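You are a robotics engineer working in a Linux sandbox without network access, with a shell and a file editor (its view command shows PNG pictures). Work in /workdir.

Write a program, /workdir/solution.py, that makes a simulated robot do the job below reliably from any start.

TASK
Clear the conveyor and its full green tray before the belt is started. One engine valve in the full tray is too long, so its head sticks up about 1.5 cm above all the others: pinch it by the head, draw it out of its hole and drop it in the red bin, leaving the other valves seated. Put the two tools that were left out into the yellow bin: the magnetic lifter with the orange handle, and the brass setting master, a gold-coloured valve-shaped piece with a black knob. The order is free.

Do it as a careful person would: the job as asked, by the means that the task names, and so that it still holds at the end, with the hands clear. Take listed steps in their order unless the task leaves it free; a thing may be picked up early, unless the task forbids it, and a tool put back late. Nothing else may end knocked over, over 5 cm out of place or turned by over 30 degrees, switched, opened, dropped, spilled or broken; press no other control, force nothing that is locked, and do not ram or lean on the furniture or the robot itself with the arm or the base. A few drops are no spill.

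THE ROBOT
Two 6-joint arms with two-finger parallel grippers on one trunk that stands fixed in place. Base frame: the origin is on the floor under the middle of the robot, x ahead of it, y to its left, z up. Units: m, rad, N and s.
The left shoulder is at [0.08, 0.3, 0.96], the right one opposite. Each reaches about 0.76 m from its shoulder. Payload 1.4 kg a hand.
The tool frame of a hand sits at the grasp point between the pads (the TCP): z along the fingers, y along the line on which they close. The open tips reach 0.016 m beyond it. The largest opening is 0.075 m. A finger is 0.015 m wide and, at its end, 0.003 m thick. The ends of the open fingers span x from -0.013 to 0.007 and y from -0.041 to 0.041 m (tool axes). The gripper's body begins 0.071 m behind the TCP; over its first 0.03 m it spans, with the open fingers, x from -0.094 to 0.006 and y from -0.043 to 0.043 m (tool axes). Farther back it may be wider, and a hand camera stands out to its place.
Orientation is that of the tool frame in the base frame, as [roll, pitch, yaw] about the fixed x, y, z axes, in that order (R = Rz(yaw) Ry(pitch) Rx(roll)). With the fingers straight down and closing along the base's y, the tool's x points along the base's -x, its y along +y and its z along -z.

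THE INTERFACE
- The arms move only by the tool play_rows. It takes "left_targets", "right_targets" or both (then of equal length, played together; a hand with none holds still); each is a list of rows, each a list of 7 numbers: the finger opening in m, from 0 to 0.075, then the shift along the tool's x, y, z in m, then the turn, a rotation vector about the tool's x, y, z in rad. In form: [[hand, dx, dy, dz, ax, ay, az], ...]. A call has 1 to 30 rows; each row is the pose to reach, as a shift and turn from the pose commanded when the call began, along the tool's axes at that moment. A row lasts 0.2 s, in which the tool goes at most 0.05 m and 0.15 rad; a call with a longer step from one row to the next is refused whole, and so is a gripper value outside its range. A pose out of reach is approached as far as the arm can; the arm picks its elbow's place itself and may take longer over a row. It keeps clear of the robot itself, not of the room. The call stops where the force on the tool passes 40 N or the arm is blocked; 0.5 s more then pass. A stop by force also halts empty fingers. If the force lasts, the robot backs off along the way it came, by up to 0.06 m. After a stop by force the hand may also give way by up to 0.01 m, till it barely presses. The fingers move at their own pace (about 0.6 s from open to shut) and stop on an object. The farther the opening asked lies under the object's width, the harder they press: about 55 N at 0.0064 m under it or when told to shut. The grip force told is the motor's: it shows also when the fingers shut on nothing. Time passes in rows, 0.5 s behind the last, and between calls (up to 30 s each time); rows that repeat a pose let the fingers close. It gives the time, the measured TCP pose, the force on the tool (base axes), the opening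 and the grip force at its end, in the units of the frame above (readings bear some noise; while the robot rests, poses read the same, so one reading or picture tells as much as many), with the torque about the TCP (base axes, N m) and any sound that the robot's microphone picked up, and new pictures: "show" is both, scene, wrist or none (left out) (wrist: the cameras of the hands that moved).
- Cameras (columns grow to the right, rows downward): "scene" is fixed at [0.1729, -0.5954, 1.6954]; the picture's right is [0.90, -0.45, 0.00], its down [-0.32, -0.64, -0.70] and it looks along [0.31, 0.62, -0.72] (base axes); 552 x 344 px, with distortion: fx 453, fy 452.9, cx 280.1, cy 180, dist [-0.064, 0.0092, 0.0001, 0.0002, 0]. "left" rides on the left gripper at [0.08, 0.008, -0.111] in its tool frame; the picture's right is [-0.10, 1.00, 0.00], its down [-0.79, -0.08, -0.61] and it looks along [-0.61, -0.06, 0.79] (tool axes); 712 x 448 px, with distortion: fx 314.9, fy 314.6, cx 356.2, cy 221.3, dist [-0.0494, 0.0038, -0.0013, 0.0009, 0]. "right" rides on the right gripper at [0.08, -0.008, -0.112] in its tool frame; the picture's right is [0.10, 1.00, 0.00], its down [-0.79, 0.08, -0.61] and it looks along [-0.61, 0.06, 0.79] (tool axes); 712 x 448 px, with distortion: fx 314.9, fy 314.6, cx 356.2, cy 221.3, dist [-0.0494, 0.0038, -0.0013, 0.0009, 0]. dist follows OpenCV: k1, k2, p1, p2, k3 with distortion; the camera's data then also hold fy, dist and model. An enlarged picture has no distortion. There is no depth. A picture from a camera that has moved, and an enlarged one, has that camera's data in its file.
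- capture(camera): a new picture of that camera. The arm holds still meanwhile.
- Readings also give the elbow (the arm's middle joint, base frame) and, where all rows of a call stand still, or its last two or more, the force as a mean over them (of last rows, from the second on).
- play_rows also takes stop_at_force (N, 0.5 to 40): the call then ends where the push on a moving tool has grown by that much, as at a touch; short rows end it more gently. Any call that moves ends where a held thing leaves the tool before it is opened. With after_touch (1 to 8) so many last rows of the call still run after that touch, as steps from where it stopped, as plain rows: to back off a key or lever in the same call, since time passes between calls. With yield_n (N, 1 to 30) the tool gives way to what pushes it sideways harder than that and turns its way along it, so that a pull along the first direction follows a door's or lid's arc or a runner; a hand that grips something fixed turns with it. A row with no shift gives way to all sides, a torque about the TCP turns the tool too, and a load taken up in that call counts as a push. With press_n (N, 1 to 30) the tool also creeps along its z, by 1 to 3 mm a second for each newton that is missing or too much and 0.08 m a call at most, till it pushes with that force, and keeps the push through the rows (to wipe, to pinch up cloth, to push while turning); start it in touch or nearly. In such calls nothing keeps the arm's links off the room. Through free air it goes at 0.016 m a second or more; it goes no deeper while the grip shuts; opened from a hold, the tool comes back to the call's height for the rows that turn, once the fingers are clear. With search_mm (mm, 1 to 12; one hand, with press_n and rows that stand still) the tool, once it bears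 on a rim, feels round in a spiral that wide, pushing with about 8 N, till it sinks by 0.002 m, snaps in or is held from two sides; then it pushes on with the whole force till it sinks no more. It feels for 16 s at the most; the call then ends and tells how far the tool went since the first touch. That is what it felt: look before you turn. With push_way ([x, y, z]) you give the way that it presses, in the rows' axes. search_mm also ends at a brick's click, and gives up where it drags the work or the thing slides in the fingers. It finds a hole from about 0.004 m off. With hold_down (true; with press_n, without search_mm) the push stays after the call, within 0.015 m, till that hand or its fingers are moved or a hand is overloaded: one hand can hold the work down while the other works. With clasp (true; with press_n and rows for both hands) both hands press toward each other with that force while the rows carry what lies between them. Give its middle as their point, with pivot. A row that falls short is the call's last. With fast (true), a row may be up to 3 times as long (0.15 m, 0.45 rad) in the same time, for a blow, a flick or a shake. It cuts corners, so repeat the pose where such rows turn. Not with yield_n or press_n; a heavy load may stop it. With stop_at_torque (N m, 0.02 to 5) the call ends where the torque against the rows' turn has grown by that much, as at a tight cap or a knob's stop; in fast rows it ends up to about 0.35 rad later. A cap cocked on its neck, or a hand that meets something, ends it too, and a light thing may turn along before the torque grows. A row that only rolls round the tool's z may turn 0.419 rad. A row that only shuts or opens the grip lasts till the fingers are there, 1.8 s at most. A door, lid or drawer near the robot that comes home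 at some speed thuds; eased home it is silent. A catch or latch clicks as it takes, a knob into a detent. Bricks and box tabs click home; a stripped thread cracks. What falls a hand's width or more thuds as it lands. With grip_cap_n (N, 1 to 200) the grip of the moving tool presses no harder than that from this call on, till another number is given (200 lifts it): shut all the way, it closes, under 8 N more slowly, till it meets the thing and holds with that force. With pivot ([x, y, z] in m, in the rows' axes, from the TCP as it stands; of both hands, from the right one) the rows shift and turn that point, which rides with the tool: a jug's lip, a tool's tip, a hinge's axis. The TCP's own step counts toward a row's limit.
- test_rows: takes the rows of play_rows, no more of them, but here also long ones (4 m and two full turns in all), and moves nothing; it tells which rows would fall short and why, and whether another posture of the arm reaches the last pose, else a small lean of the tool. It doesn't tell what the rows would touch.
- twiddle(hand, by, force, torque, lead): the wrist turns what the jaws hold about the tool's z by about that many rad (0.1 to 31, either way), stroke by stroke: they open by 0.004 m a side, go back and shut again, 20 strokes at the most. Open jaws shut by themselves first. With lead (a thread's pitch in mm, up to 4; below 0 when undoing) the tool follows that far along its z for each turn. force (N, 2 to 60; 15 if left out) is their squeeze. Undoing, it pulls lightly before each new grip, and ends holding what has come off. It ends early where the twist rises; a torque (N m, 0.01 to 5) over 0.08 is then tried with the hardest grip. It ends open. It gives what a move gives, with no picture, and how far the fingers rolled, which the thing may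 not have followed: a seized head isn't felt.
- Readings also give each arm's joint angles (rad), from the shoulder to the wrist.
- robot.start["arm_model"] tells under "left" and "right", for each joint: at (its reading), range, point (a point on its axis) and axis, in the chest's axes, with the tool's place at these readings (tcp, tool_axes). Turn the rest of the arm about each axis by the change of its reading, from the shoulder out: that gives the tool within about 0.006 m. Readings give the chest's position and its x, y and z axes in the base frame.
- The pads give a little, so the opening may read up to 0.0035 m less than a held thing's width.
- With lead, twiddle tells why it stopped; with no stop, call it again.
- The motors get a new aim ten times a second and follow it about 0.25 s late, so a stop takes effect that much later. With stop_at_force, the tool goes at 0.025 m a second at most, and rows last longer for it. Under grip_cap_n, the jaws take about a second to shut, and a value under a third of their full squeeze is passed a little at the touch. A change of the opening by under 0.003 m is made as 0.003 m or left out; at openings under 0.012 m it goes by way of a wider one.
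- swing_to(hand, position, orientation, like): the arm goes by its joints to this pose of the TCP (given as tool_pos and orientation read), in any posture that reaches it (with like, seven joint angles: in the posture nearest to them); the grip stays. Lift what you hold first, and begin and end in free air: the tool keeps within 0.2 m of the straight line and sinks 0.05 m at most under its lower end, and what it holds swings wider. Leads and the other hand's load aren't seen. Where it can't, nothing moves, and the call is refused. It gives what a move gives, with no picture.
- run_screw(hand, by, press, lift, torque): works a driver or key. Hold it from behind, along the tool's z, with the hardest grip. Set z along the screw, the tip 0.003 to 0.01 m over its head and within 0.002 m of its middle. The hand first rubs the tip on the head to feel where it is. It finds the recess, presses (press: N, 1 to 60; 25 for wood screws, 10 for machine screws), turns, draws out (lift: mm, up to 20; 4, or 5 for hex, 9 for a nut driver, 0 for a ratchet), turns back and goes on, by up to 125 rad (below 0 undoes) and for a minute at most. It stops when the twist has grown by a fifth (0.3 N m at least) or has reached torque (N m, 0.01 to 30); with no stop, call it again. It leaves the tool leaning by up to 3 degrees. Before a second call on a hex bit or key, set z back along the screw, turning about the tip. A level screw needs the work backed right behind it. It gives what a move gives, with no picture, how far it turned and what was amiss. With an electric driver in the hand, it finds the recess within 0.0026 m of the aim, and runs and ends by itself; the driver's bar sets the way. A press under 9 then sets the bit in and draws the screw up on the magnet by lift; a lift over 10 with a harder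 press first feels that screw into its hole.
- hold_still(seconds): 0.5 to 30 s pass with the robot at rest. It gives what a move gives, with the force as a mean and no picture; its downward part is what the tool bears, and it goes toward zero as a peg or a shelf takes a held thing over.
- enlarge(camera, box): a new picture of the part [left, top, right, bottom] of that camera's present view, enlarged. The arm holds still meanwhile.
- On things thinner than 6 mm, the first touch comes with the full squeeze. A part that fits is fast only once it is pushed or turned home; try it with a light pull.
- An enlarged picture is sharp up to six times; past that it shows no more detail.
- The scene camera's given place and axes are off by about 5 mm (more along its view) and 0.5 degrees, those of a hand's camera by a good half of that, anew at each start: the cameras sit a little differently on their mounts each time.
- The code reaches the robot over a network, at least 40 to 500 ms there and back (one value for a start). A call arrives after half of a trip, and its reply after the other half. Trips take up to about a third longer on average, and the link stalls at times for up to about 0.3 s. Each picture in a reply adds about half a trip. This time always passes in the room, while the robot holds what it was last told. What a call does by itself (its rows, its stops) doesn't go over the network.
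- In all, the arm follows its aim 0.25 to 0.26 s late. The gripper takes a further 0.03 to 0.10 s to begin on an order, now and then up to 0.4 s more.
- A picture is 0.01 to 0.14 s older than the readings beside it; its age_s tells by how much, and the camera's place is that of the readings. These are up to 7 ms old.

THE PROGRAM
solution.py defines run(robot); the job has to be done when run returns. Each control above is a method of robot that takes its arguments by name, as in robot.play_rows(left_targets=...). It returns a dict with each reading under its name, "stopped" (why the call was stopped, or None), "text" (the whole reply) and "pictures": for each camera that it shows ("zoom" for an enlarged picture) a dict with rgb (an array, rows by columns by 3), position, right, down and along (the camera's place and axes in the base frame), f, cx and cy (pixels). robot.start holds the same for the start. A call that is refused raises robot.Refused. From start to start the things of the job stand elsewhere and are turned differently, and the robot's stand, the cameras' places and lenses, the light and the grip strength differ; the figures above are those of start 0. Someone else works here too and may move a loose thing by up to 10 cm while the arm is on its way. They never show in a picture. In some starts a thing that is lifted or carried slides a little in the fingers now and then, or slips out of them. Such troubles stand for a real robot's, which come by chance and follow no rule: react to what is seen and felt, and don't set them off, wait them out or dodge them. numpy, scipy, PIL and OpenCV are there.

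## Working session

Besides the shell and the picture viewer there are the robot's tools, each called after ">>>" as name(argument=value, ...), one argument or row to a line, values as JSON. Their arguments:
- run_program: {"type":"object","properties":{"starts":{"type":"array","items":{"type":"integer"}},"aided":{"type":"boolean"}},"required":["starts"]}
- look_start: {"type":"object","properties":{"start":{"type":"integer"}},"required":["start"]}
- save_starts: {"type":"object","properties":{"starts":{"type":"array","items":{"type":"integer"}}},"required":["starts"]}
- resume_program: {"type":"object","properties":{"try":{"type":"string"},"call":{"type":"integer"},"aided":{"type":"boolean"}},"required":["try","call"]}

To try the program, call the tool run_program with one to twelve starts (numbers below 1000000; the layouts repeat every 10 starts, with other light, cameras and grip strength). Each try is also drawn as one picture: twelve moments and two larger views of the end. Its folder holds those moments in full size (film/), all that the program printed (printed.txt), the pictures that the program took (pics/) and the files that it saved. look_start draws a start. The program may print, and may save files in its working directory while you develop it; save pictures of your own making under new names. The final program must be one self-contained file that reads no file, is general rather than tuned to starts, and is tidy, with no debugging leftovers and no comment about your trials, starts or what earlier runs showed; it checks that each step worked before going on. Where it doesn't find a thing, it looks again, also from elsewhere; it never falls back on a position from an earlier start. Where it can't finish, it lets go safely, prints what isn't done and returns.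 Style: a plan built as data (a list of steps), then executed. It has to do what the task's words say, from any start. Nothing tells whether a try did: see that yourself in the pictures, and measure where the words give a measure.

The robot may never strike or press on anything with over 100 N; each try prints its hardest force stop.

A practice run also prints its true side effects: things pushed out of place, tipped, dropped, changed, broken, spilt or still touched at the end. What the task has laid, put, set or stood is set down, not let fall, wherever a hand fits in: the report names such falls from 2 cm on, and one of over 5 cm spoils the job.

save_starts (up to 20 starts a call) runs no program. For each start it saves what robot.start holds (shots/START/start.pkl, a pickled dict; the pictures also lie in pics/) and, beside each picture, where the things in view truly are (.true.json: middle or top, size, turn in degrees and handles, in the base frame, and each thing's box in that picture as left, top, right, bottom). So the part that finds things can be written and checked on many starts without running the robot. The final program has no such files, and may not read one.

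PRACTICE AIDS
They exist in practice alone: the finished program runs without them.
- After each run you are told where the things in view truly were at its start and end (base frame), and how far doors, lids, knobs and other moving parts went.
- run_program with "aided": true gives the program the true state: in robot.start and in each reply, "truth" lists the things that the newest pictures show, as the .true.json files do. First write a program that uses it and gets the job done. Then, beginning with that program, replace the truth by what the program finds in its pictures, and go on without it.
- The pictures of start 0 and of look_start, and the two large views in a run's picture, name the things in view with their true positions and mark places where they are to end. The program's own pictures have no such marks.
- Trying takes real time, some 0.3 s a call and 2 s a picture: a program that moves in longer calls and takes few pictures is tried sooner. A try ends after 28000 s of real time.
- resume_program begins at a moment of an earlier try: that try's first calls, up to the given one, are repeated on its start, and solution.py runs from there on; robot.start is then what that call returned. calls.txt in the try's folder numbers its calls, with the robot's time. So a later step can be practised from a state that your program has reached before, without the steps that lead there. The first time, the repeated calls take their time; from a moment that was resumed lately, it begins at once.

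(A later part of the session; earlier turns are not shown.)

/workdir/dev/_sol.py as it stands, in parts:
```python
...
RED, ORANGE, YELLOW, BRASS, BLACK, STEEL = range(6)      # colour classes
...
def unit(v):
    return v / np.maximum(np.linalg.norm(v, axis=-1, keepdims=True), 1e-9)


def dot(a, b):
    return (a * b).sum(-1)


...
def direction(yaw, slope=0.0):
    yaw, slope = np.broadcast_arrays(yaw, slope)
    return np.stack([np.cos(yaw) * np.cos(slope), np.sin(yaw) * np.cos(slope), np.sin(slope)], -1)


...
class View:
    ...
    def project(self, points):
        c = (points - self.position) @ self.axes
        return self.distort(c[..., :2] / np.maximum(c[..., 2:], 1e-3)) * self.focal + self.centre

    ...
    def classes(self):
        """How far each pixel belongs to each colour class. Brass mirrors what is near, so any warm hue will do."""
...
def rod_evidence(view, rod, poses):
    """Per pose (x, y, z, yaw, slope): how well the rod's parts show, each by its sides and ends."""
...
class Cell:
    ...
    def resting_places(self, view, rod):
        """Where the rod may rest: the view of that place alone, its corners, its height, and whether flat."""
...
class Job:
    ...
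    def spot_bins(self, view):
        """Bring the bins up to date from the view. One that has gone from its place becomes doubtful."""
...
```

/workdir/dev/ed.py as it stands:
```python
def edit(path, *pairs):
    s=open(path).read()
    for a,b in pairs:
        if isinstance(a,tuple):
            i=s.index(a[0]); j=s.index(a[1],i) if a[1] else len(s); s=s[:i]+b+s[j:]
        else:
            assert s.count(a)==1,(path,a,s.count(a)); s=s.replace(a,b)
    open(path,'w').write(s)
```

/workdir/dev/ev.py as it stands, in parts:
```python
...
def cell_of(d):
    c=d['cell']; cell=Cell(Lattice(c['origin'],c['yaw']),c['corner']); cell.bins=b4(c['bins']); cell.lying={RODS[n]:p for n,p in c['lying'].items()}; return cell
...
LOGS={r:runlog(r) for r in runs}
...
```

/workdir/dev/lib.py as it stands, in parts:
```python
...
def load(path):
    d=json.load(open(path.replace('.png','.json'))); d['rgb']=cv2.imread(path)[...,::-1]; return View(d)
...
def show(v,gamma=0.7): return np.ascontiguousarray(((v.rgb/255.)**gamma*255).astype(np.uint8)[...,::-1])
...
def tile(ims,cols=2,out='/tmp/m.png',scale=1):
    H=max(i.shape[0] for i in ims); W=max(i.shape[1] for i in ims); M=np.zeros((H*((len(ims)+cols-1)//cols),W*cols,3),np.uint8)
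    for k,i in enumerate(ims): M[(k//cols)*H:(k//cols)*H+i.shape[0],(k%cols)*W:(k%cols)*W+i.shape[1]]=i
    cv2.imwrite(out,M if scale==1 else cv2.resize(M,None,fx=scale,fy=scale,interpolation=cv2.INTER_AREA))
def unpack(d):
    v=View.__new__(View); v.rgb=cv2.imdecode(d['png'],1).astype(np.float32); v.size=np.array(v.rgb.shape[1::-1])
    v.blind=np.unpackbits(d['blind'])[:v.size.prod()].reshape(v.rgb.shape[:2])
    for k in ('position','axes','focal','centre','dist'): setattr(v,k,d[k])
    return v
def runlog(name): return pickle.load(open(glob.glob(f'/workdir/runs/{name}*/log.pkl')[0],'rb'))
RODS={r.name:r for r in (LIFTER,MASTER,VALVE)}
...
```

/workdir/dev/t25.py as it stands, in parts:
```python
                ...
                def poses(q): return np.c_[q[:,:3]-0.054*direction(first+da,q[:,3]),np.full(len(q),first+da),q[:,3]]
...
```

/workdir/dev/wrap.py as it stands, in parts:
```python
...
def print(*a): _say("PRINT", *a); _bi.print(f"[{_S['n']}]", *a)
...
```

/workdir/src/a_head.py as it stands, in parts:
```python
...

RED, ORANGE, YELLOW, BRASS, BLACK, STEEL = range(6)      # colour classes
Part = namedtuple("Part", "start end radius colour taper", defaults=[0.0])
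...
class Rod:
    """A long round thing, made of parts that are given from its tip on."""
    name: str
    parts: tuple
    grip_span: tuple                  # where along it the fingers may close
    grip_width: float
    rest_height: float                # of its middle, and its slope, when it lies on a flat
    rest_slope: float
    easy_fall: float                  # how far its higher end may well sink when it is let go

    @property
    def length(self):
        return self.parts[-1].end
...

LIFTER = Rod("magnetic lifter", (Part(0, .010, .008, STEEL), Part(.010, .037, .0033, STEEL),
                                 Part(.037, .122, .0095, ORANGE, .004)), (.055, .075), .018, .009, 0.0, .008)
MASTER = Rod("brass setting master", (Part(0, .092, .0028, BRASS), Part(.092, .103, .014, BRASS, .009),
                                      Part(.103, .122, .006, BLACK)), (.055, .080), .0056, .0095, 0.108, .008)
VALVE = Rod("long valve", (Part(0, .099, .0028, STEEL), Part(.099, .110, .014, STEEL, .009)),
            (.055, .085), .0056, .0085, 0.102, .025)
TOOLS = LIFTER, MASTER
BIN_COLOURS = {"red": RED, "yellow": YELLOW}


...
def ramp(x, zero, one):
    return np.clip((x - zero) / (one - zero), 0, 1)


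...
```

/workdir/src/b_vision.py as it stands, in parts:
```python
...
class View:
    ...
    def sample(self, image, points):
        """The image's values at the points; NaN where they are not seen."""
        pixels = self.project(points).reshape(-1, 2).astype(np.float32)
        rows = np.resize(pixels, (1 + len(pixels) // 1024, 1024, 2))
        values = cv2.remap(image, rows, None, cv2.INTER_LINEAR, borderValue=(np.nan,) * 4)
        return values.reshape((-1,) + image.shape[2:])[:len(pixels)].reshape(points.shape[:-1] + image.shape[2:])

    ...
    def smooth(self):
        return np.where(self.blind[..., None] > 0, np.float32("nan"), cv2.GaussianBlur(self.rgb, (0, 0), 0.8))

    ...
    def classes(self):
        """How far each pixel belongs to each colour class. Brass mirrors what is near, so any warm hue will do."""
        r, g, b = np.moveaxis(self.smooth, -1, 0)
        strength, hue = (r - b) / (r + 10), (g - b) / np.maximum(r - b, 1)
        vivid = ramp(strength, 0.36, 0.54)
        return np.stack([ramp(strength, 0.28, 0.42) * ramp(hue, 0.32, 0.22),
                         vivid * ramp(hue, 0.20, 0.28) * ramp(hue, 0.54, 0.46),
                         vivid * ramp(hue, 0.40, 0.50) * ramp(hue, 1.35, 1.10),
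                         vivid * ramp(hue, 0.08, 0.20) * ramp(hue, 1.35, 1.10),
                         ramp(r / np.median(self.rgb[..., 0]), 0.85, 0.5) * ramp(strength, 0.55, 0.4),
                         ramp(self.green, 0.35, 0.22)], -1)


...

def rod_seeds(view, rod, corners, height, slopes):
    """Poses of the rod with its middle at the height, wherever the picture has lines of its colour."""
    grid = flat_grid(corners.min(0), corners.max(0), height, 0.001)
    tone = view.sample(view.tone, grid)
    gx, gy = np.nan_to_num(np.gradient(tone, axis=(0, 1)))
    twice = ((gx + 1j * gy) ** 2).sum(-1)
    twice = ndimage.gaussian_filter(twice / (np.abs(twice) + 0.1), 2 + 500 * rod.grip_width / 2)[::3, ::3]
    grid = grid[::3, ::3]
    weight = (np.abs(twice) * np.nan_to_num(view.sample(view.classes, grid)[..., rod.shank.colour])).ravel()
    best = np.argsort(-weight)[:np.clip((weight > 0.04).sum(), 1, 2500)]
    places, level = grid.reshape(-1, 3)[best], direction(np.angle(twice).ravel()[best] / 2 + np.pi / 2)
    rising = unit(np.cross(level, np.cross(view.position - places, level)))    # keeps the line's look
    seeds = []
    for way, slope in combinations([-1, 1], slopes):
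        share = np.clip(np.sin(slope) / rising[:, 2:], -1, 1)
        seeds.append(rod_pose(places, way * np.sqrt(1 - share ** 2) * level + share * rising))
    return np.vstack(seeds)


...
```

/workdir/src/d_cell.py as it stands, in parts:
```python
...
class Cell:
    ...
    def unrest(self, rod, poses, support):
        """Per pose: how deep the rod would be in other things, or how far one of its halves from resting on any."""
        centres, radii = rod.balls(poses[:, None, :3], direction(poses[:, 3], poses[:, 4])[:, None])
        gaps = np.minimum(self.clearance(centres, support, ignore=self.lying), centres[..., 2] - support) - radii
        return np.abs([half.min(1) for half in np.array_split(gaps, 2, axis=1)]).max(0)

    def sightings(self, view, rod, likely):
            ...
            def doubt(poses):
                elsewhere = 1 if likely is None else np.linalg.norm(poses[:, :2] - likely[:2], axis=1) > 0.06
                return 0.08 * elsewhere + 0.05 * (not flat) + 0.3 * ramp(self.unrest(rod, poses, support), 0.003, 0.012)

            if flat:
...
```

View /tmp/m.png

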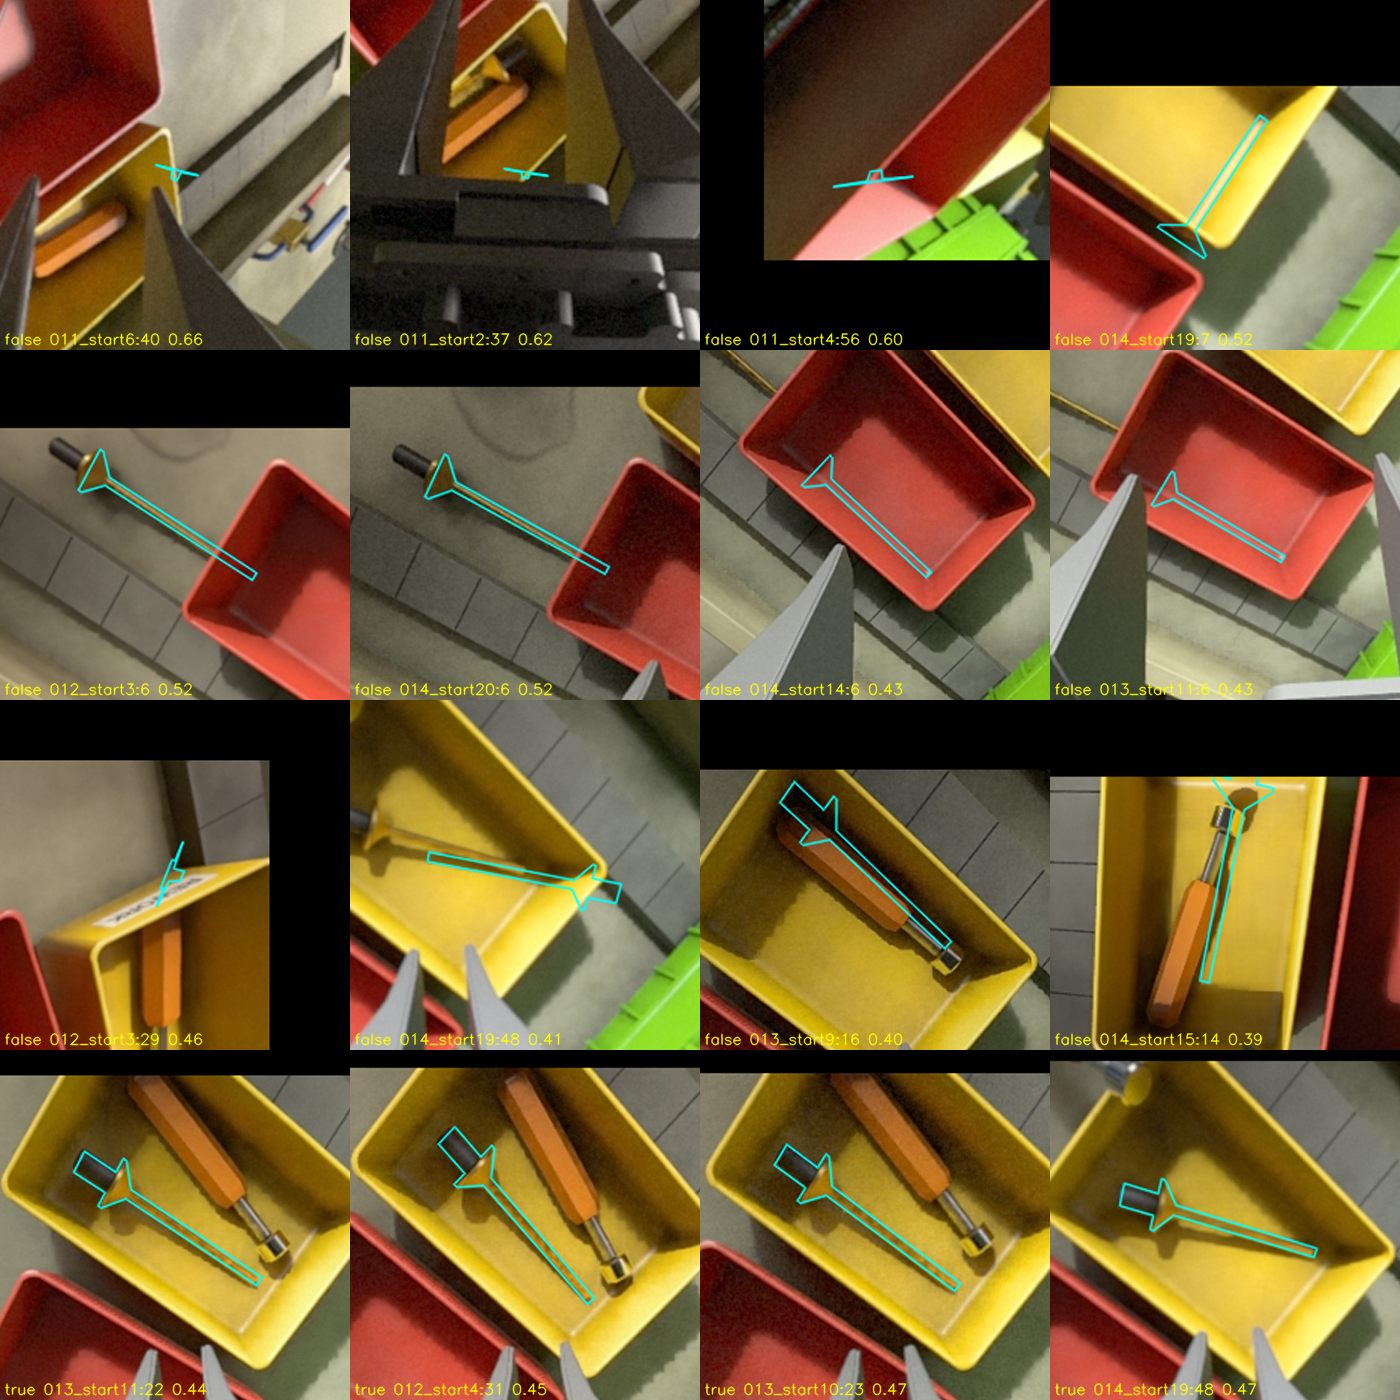

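```bash
cd /workdir/dev; cat > parts.py <<'EOF'
# per-piece evidence of the stored candidates -> /tmp/parts_<rod>.pkl
import ev; from ev import *
import _sol
def one(x):
    run,i,name,k,true,vis,fit,pose,w=x; d=LOGS[run]['views'][i]; v=unpack(d['view']); cell=cell_of(d); rod=RODS[name]
    job=Job.__new__(Job); job.cell=cell; job.doubtful=set(); job.spot_bins(v)
    part=[p[0] for p in cell.resting_places(v,rod)][k]; got=[]
    old=_sol.agreement; _sol.agreement=lambda e,p:(got.append((e[0],p)),old(e,p))[1]; rod_evidence(part,rod,pose[None]); _sol.agreement=old
    return x,got[0],abs(dot(direction(*pose[3:]),unit(pose[:3]-v.position)))
R=pickle.load(open(f'/tmp/ev_{sys.argv[1]}.pkl','rb')); sel=[]
for k in range(4):
    T=sorted([x for x in R if x[3]==k and x[4] and x[6]>0.38],key=lambda x:x[6]); F=sorted([x for x in R if x[3]==k and not x[4] and x[6]>0.36],key=lambda x:-x[6])
    sel+=T[:4]*(k<3)+F[:6]
with Pool(2) as P: O=P.map(one,sel)
for x,(e,p),c in O:
    print('T' if x[4] else 'F',x[3],f'{x[0][1:3]}s{x[0].split("start")[1]}:{x[1]}',f'{x[6]:.2f} cos {c:.2f}',' | '.join(' '.join(f'{np.nan_to_num(e[p==q],nan=0.2).mean():.2f}'[1:]+('?' if np.isnan(e[p==q]).mean()>0.4 else '') for q in np.unique(p) if q//4==a) for a in np.unique(p//4)))
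EOF
export OMP_NUM_THREADS=1; python3 parts.py master; python3 parts.py valve
```

```text
T 0 14s19:6 0.38 cos 0.28 .54 .69 .20? | .20? .66 .52? .55? | .20? .17? .20?
T 0 12s4:13 0.39 cos 0.38 .59 .64 .20? | .20? .82 .54? .52? | .20? .21? .20?
T 0 14s15:7 0.41 cos 0.29 .70 .52 .20? | .20? .20? .20? .20? | .39? .38? .90
T 0 12s6:7 0.44 cos 0.30 .59 .49? .20? | .20? .20? .20? .20? | .70 .68 .88
F 0 12s1:21 0.47 cos 0.25 .44 .36 .20? | .90 .50 .67 .58 | .52 .36 .84
F 0 14s13:7 0.36 cos 0.19 .49 .70 .20? | .00 .85 .12 .46 | .30 .57 .24
F 0 14s14:7 0.36 cos 0.06 .80 .61 .78 | .20? .20? .20? .20? | .20? .20? .20?
T 2 13s11:22 0.44 cos 0.13 .70 .73 .35 | .13 .36 .60 .82 | .77 .00 .38
T 2 12s4:31 0.45 cos 0.17 .73 .47 .35 | .59 .60 .60 .81 | .27 .13 .40
T 2 13s10:23 0.47 cos 0.13 .71 .71 .49 | .14 .46 .64 .77 | .82 .00 .45
T 2 14s19:48 0.47 cos 0.24 .71 .48 .50 | .49 .53 .43 .59 | .60 .15 .41
F 2 12s3:25 0.44 cos 0.52 .78 .85 .83 | .20? .44 .49 .47? | .20? .11? .20?
F 2 12s3:6 0.44 cos 0.18 .74 .77 .64 | .20? .59 .49? .48? | .20? .17? .20?
F 2 14s15:6 0.44 cos 0.12 .70 .79 .62 | .20? .60 .39? .53? | .20? .20? .20?
F 2 12s3:29 0.43 cos 0.50 .76 .85 .91 | .20? .43 .50 .36? | .20? .09? .20?
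F 2 12s4:6 0.42 cos 0.12 .65 .78 .73 | .20? .44 .39 .53? | .20? .17? .20?
F 2 14s14:6 0.42 cos 0.12 .72 .73 .52 | .20? .61 .38? .53? | .20? .17? .20?
F 3 12s3:29 0.46 cos 1.00 .89 .92 .72 | .37 .20? .56? .29 | .75 .20? .14
F 3 14s19:48 0.41 cos 0.19 .80 .61 .23 | .20? .76 .47 .38? | .30? .29? .42
F 3 13s9:16 0.40 cos 0.21 .55 .81 .78 | .36 .70 .26 .37 | .36 .06 .81
F 3 14s15:14 0.39 cos 0.25 .64 .64 .81 | .40 .51 .60 .50? | .17? .20? .20?
F 3 14s14:6 0.38 cos 0.47 .75 .68 .22 | .40 .82 .81 .82 | .11? .15? .21?
F 3 14s18:16 0.38 cos 0.24 .58 .78 .40 | .57 .72 .56 .51? | .17? .20? .20?
T 0 11s4:42 0.38 cos 0.69 .77 .20? .25? | .83 .20? .37? .45?
F 0 12s3:6 0.52 cos 0.29 .47 .44 .20? | .71 .75 .77 .80
F 0 14s20:6 0.52 cos 0.19 .49 .46 .20? | .69 .57 .75 .78
F 0 14s19:7 0.51 cos 0.29 .46 .46 .20? | .69 .69 .74 .80
F 0 11s3:6 0.51 cos 0.27 .46 .45 .20? | .66 .75 .74 .81
F 0 13s10:6 0.51 cos 0.18 .47 .43 .20? | .69 .73 .76 .79
F 0 14s13:6 0.51 cos 0.29 .46 .43 .20? | .74 .76 .75 .82
T 1 14s13:37 0.47 cos 0.20 .30? .70 .20? | .20? .82 .63 .64
T 1 14s19:61 0.49 cos 0.02 .42 .76 .20? | .79 .00 .51 .82
T 1 14s16:38 0.50 cos 0.02 .36 .69 .20? | .53 .24 .60 .85
T 1 14s20:37 0.51 cos 0.03 .44 .78 .40? | .72 .00 .50 .71
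F 1 14s14:6 0.43 cos 0.15 .41 .45 .79 | .49 .20? .49 .54
F 1 13s11:6 0.43 cos 0.28 .45 .50 .81 | .44 .20? .29 .55?
F 1 14s17:6 0.42 cos 0.15 .44 .39 .74 | .18 .20? .46 .56
F 1 12s3:6 0.42 cos 0.10 .43 .46 .84 | .21 .20? .53 .41
F 1 11s2:6 0.40 cos 0.12 .37 .35 .77 | .27 .20? .43 .56
F 1 12s4:6 0.40 cos 0.16 .42 .44 .80 | .39 .20? .43 .54
F 2 14s19:6 0.54 cos 0.05 .83 .78 .37 | .20? .74 .37 .26?
F 2 14s19:7 0.54 cos 0.42 .62 .56 .20? | .32 .17 .78 .75
F 2 12s3:6 0.49 cos 0.11 .56? .53? .20? | .32 .51 .52 .55
F 2 14s18:6 0.48 cos 0.04 .55 .53 .20? | .42 .50 .53 .46
F 2 11s3:6 0.47 cos 0.12 .51? .53? .20? | .52 .40 .55 .55
F 2 13s11:6 0.46 cos 0.03 .58 .55 .20? | .18 .35 .47 .49
F 3 11s6:40 0.66 cos 1.00 .83 .90 .77 | .86 .20? .54? .55
F 3 11s2:37 0.62 cos 1.00 .86 .85 .87 | .20? .20? .68 .41?
F 3 11s4:56 0.60 cos 1.00 .87 .86 .72 | .17 .40 .36 .56
F 3 14s19:6 0.55 cos 0.77 .75 .77 .74 | .18 .09 .76 .39?
F 3 14s13:6 0.52 cos 0.31 .57 .58 .72 | .20? .16 .53 .89
F 3 14s19:7 0.52 cos 0.76 .74 .79 .86 | .13 .08 .90 .20?
```

```bash
cd /workdir/dev; cat > close.py <<'EOF'
from lib import *
ims=[]
for nm,k,n in (('valve',1,6),('master',2,3)):
    R=pickle.load(open(f'/tmp/ev_{nm}.pkl','rb'))
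    for x in sorted([x for x in R if x[3]==k and x[4]],key=lambda x:x[6])[:n]:
        v=unpack(runlog(x[0])['views'][x[1]]['view']); im=show(v,1.0); a=direction(*x[7][3:]); e=v.project(np.array([x[7][:3]-0.06*a,x[7][:3]+0.06*a]))
        d=e[1]-e[0]; s=380/np.linalg.norm(d); c,sn=d/np.linalg.norm(d); M=s*np.array([[c,sn],[-sn,c]]); M=np.c_[M,[230,90]-M@e.mean(0)]
        ims.append(cv2.warpAffine(im,M,(460,180),flags=cv2.INTER_CUBIC))
        if nm=='master': ims.append(cv2.warpAffine(cv2.cvtColor((np.nan_to_num(v.classes[...,BLACK])*255).astype(np.uint8),cv2.COLOR_GRAY2BGR),M,(460,180)))
tile(ims,2)
EOF
python3 close.py
```

```text
(no output)
```

View /tmp/m.png

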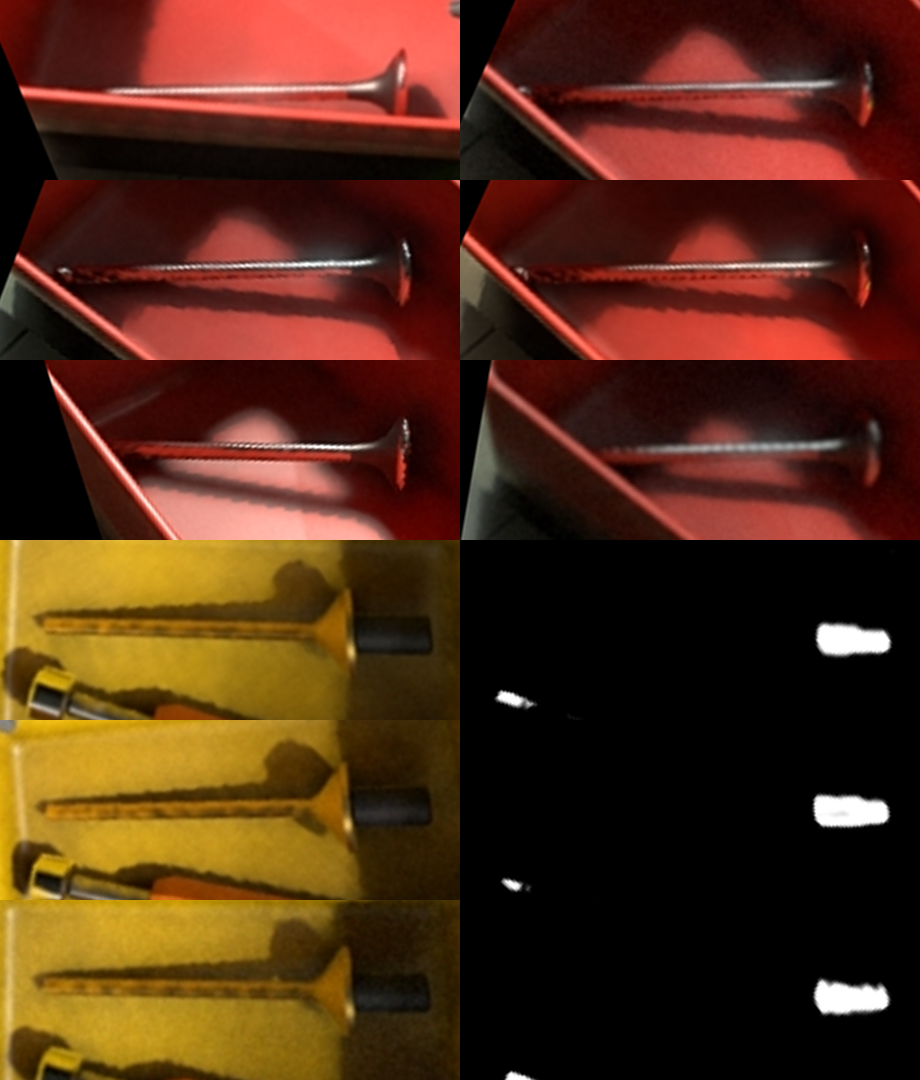

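```bash
cd /workdir/dev; cat > /tmp/e5.py <<'EOF'
import sys; sys.path.insert(0,'/workdir/dev')
from ed import edit
edit('/workdir/src/a_head.py',
('RED, ORANGE, YELLOW, BRASS, BLACK, STEEL = range(6)      # colour classes','RED, ORANGE, YELLOW, BRASS, BLACK, STEEL, GREY = range(7)      # colour classes'),
('''    grip_span: tuple ''','''    mark: Part                        # the stretch whose colour tells it from other things
    grip_span: tuple '''),
(('LIFTER = Rod(','TOOLS = '),
'''LIFTER = Rod("magnetic lifter",
             (Part(0, .010, .008, STEEL), Part(.010, .037, .0033, STEEL), Part(.037, .122, .0095, ORANGE, .004)),
             Part(.045, .115, .005, ORANGE), (.055, .075), .018, .009, 0.0, .008)
MASTER = Rod("brass setting master",
             (Part(0, .092, .0028, BRASS), Part(.092, .103, .014, BRASS, .009), Part(.103, .122, .006, BLACK)),
             Part(.108, .119, .003, BLACK), (.055, .080), .0056, .0095, 0.108, .008)
VALVE = Rod("long valve", (Part(0, .099, .0028, STEEL), Part(.099, .110, .014, STEEL, .009)),
            Part(.040, .100, .0015, GREY), (.055, .085), .0056, .0085, 0.102, .025)
'''))
edit('/workdir/src/b_vision.py',
('''                         ramp(self.green, 0.35, 0.22)], -1)''','''                         ramp(self.green, 0.35, 0.22),
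                         ramp(np.ptp(self.smooth, axis=-1) / (self.smooth.max(-1) + 10), 0.45, 0.33)], -1)'''),
('''def rod_seeds(''','''def mark_evidence(view, rod, poses):
    """Per pose: how much of the rod's mark shows. From near its own line, a rod tells nothing."""
    start, end, radius, colour, _ = rod.mark
    axis, sight = direction(poses[:, 3], poses[:, 4]), unit(poses[:, :3] - view.position)
    centres = poses[:, :3] + (np.linspace(start, end, 8) - rod.length / 2)[:, None, None] * axis
    points = centres + np.array([-radius, 0, radius])[:, None, None, None] * unit(np.cross(axis, sight))
    shown = np.nan_to_num(view.sample(view.classes, points)[..., colour]).max(0).mean(0)
    return shown * ramp(np.abs(dot(axis, sight)), 0.9, 0.65)


def rod_seeds('''))
edit('/workdir/src/d_cell.py',
('''                return 0.08 * elsewhere + 0.05 * (not flat) + 0.3 * ramp(self.unrest(rod, poses, support), 0.003, 0.012)
''','''                return (0.08 * elsewhere + 0.05 * (not flat) + 0.3 * ramp(mark_evidence(part, rod, poses), 0.6, 0.1)
                        + 0.3 * ramp(self.unrest(rod, poses, support), 0.003, 0.012))
'''))
EOF
python3 /tmp/e5.py; export OMP_NUM_THREADS=1 OPENBLAS_NUM_THREADS=1; (RUNS="011 012 013 014" python3 ev.py valve; RUNS="012 013_start1 014_start1" python3 ev.py master) 2>&1 | grep -v "^tray" > /tmp/ev.out; cat /tmp/ev.out
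```

```text
Still running in the background as job /tmp/bash_jobs.1000/1959f54bfb60 (pid 5475).
```

```bash
cat /tmp/ev.out; cat /tmp/bash_jobs.1000/1959f54bfb60/stdout | tail -50; cd /workdir; wc -l src/*.py; ls dev runs
```

```text
49 views 352 s
belt TRUE 1 0.38(11s4:42) | missed  | false 0.47(13s10:6) 0.46(14s20:6) 0.46(14s19:7) 0.46(13s5:6)
red TRUE 22 0.47(14s13:37) 0.49(14s19:61) 0.50(14s16:38) 0.51(14s20:37) 0.52(11s3:37) 0.53(12s4:44) 0.54(11s3:44) | missed  | false 0.35(11s4:42) 0.26(11s4:49) 0.13(14s14:6) 0.13(13s11:6)
yellow TRUE 0  | missed  | false 0.31(14s19:6) 0.27(14s19:7) 0.19(12s3:6) 0.18(13s5:6)
odd TRUE 24 0.44(14s13:37) 0.44(11s4:49) 0.45(12s1:40) 0.47(12s4:44) 0.47(13s5:37) 0.47(14s18:36) 0.48(14s15:36) | missed 0.53(11s4:6) 0.48(14s16:6) 0.48(14s15:6) | false 0.48(14s19:8) 0.44(13s7:6) 0.41(12s4:6) 0.40(14s19:7)
113 views 580 s
belt TRUE 71 -0.09(14s19:35) 0.25(14s15:14) 0.26(14s15:15) 0.29(14s19:6) 0.44(12s6:7) 0.46(12s4:6) 0.47(14s19:37) | missed 0.33(14s15:7) 0.31(14s16:7) 0.31(13s10:7) | false 0.47(12s1:21) 0.36(14s13:7) 0.33(14s14:7) 0.31(14s17:7)
red TRUE 0  | missed  | false -0.07(14s19:27) -0.08(13s11:14) -0.08(14s19:32) -0.09(14s19:22)
yellow TRUE 14 0.45(13s11:22) 0.45(12s4:31) 0.47(13s10:23) 0.47(14s19:48) 0.47(14s17:23) 0.47(13s12:22) 0.48(12s3:37) | missed  | false 0.40(14s19:7) 0.38(14s19:6) 0.37(14s16:17) 0.37(12s1:16)
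odd TRUE 62 0.33(13s12:7) 0.34(14s19:27) 0.34(14s19:37) 0.35(14s16:9) 0.38(14s13:17) 0.38(12s4:6) 0.39(14s19:31) | missed  | false 0.37(12s3:8) 0.36(14s19:6) 0.36(14s19:48) 0.34(13s10:15)
49 views 352 s
belt TRUE 1 0.38(11s4:42) | missed  | false 0.47(13s10:6) 0.46(14s20:6) 0.46(14s19:7) 0.46(13s5:6)
red TRUE 22 0.47(14s13:37) 0.49(14s19:61) 0.50(14s16:38) 0.51(14s20:37) 0.52(11s3:37) 0.53(12s4:44) 0.54(11s3:44) | missed  | false 0.35(11s4:42) 0.26(11s4:49) 0.13(14s14:6) 0.13(13s11:6)
yellow TRUE 0  | missed  | false 0.31(14s19:6) 0.27(14s19:7) 0.19(12s3:6) 0.18(13s5:6)
odd TRUE 24 0.44(14s13:37) 0.44(11s4:49) 0.45(12s1:40) 0.47(12s4:44) 0.47(13s5:37) 0.47(14s18:36) 0.48(14s15:36) | missed 0.53(11s4:6) 0.48(14s16:6) 0.48(14s15:6) | false 0.48(14s19:8) 0.44(13s7:6) 0.41(12s4:6) 0.40(14s19:7)
113 views 580 s
belt TRUE 71 -0.09(14s19:35) 0.25(14s15:14) 0.26(14s15:15) 0.29(14s19:6) 0.44(12s6:7) 0.46(12s4:6) 0.47(14s19:37) | missed 0.33(14s15:7) 0.31(14s16:7) 0.31(13s10:7) | false 0.47(12s1:21) 0.36(14s13:7) 0.33(14s14:7) 0.31(14s17:7)
red TRUE 0  | missed  | false -0.07(14s19:27) -0.08(13s11:14) -0.08(14s19:32) -0.09(14s19:22)
yellow TRUE 14 0.45(13s11:22) 0.45(12s4:31) 0.47(13s10:23) 0.47(14s19:48) 0.47(14s17:23) 0.47(13s12:22) 0.48(12s3:37) | missed  | false 0.40(14s19:7) 0.38(14s19:6) 0.37(14s16:17) 0.37(12s1:16)
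odd TRUE 62 0.33(13s12:7) 0.34(14s19:27) 0.34(14s19:37) 0.35(14s16:9) 0.38(14s13:17) 0.38(12s4:6) 0.39(14s19:31) | missed  | false 0.37(12s3:8) 0.36(14s19:6) 0.36(14s19:48) 0.34(13s10:15)
  210 src/a_head.py
  371 src/b_vision.py
  212 src/c_arm.py
  264 src/d_cell.py
  341 src/e_job.py
 1398 total
dev:
_sol.py
base.py
base2.py
c.py
cal.pkl
calls.py
close.py
ed.py
ev.py
evp.py
evv.py
kin.py
lib.py
mk.sh
mont.py
p1.py
parts.py
slides.py
t1.py
t10.py
t11.py
t12.py
t13.py
t14.py
t15.py
t16.py
t17.py
t18.py
t19.py
t2.py
t20.py
t21.py
t22.py
t23.py
t24.py
t25.py
t26.py
t27.py
t28.py
t29.py
t3.py
t30.py
t4.py
t5.py
t6.py
t7.py
t8.py
t9.py
v.py
vis.py
wrap.py

runs:
002_start3
003_start8
004_start2
004_start3
004_start8
005_start2
005_start3
005_start8
006_start2
006_start3
006_start8
007_start8
008_start8
009_start8
010_start0
010_start2
010_start3
011_start2
011_start3
011_start4
011_start6
012_start1
012_start3
012_start4
012_start6
013_start10
013_start11
013_start12
013_start5
013_start7
013_start9
014_start13
014_start14
014_start15
014_start16
014_start17
014_start18
014_start19
014_start20
```

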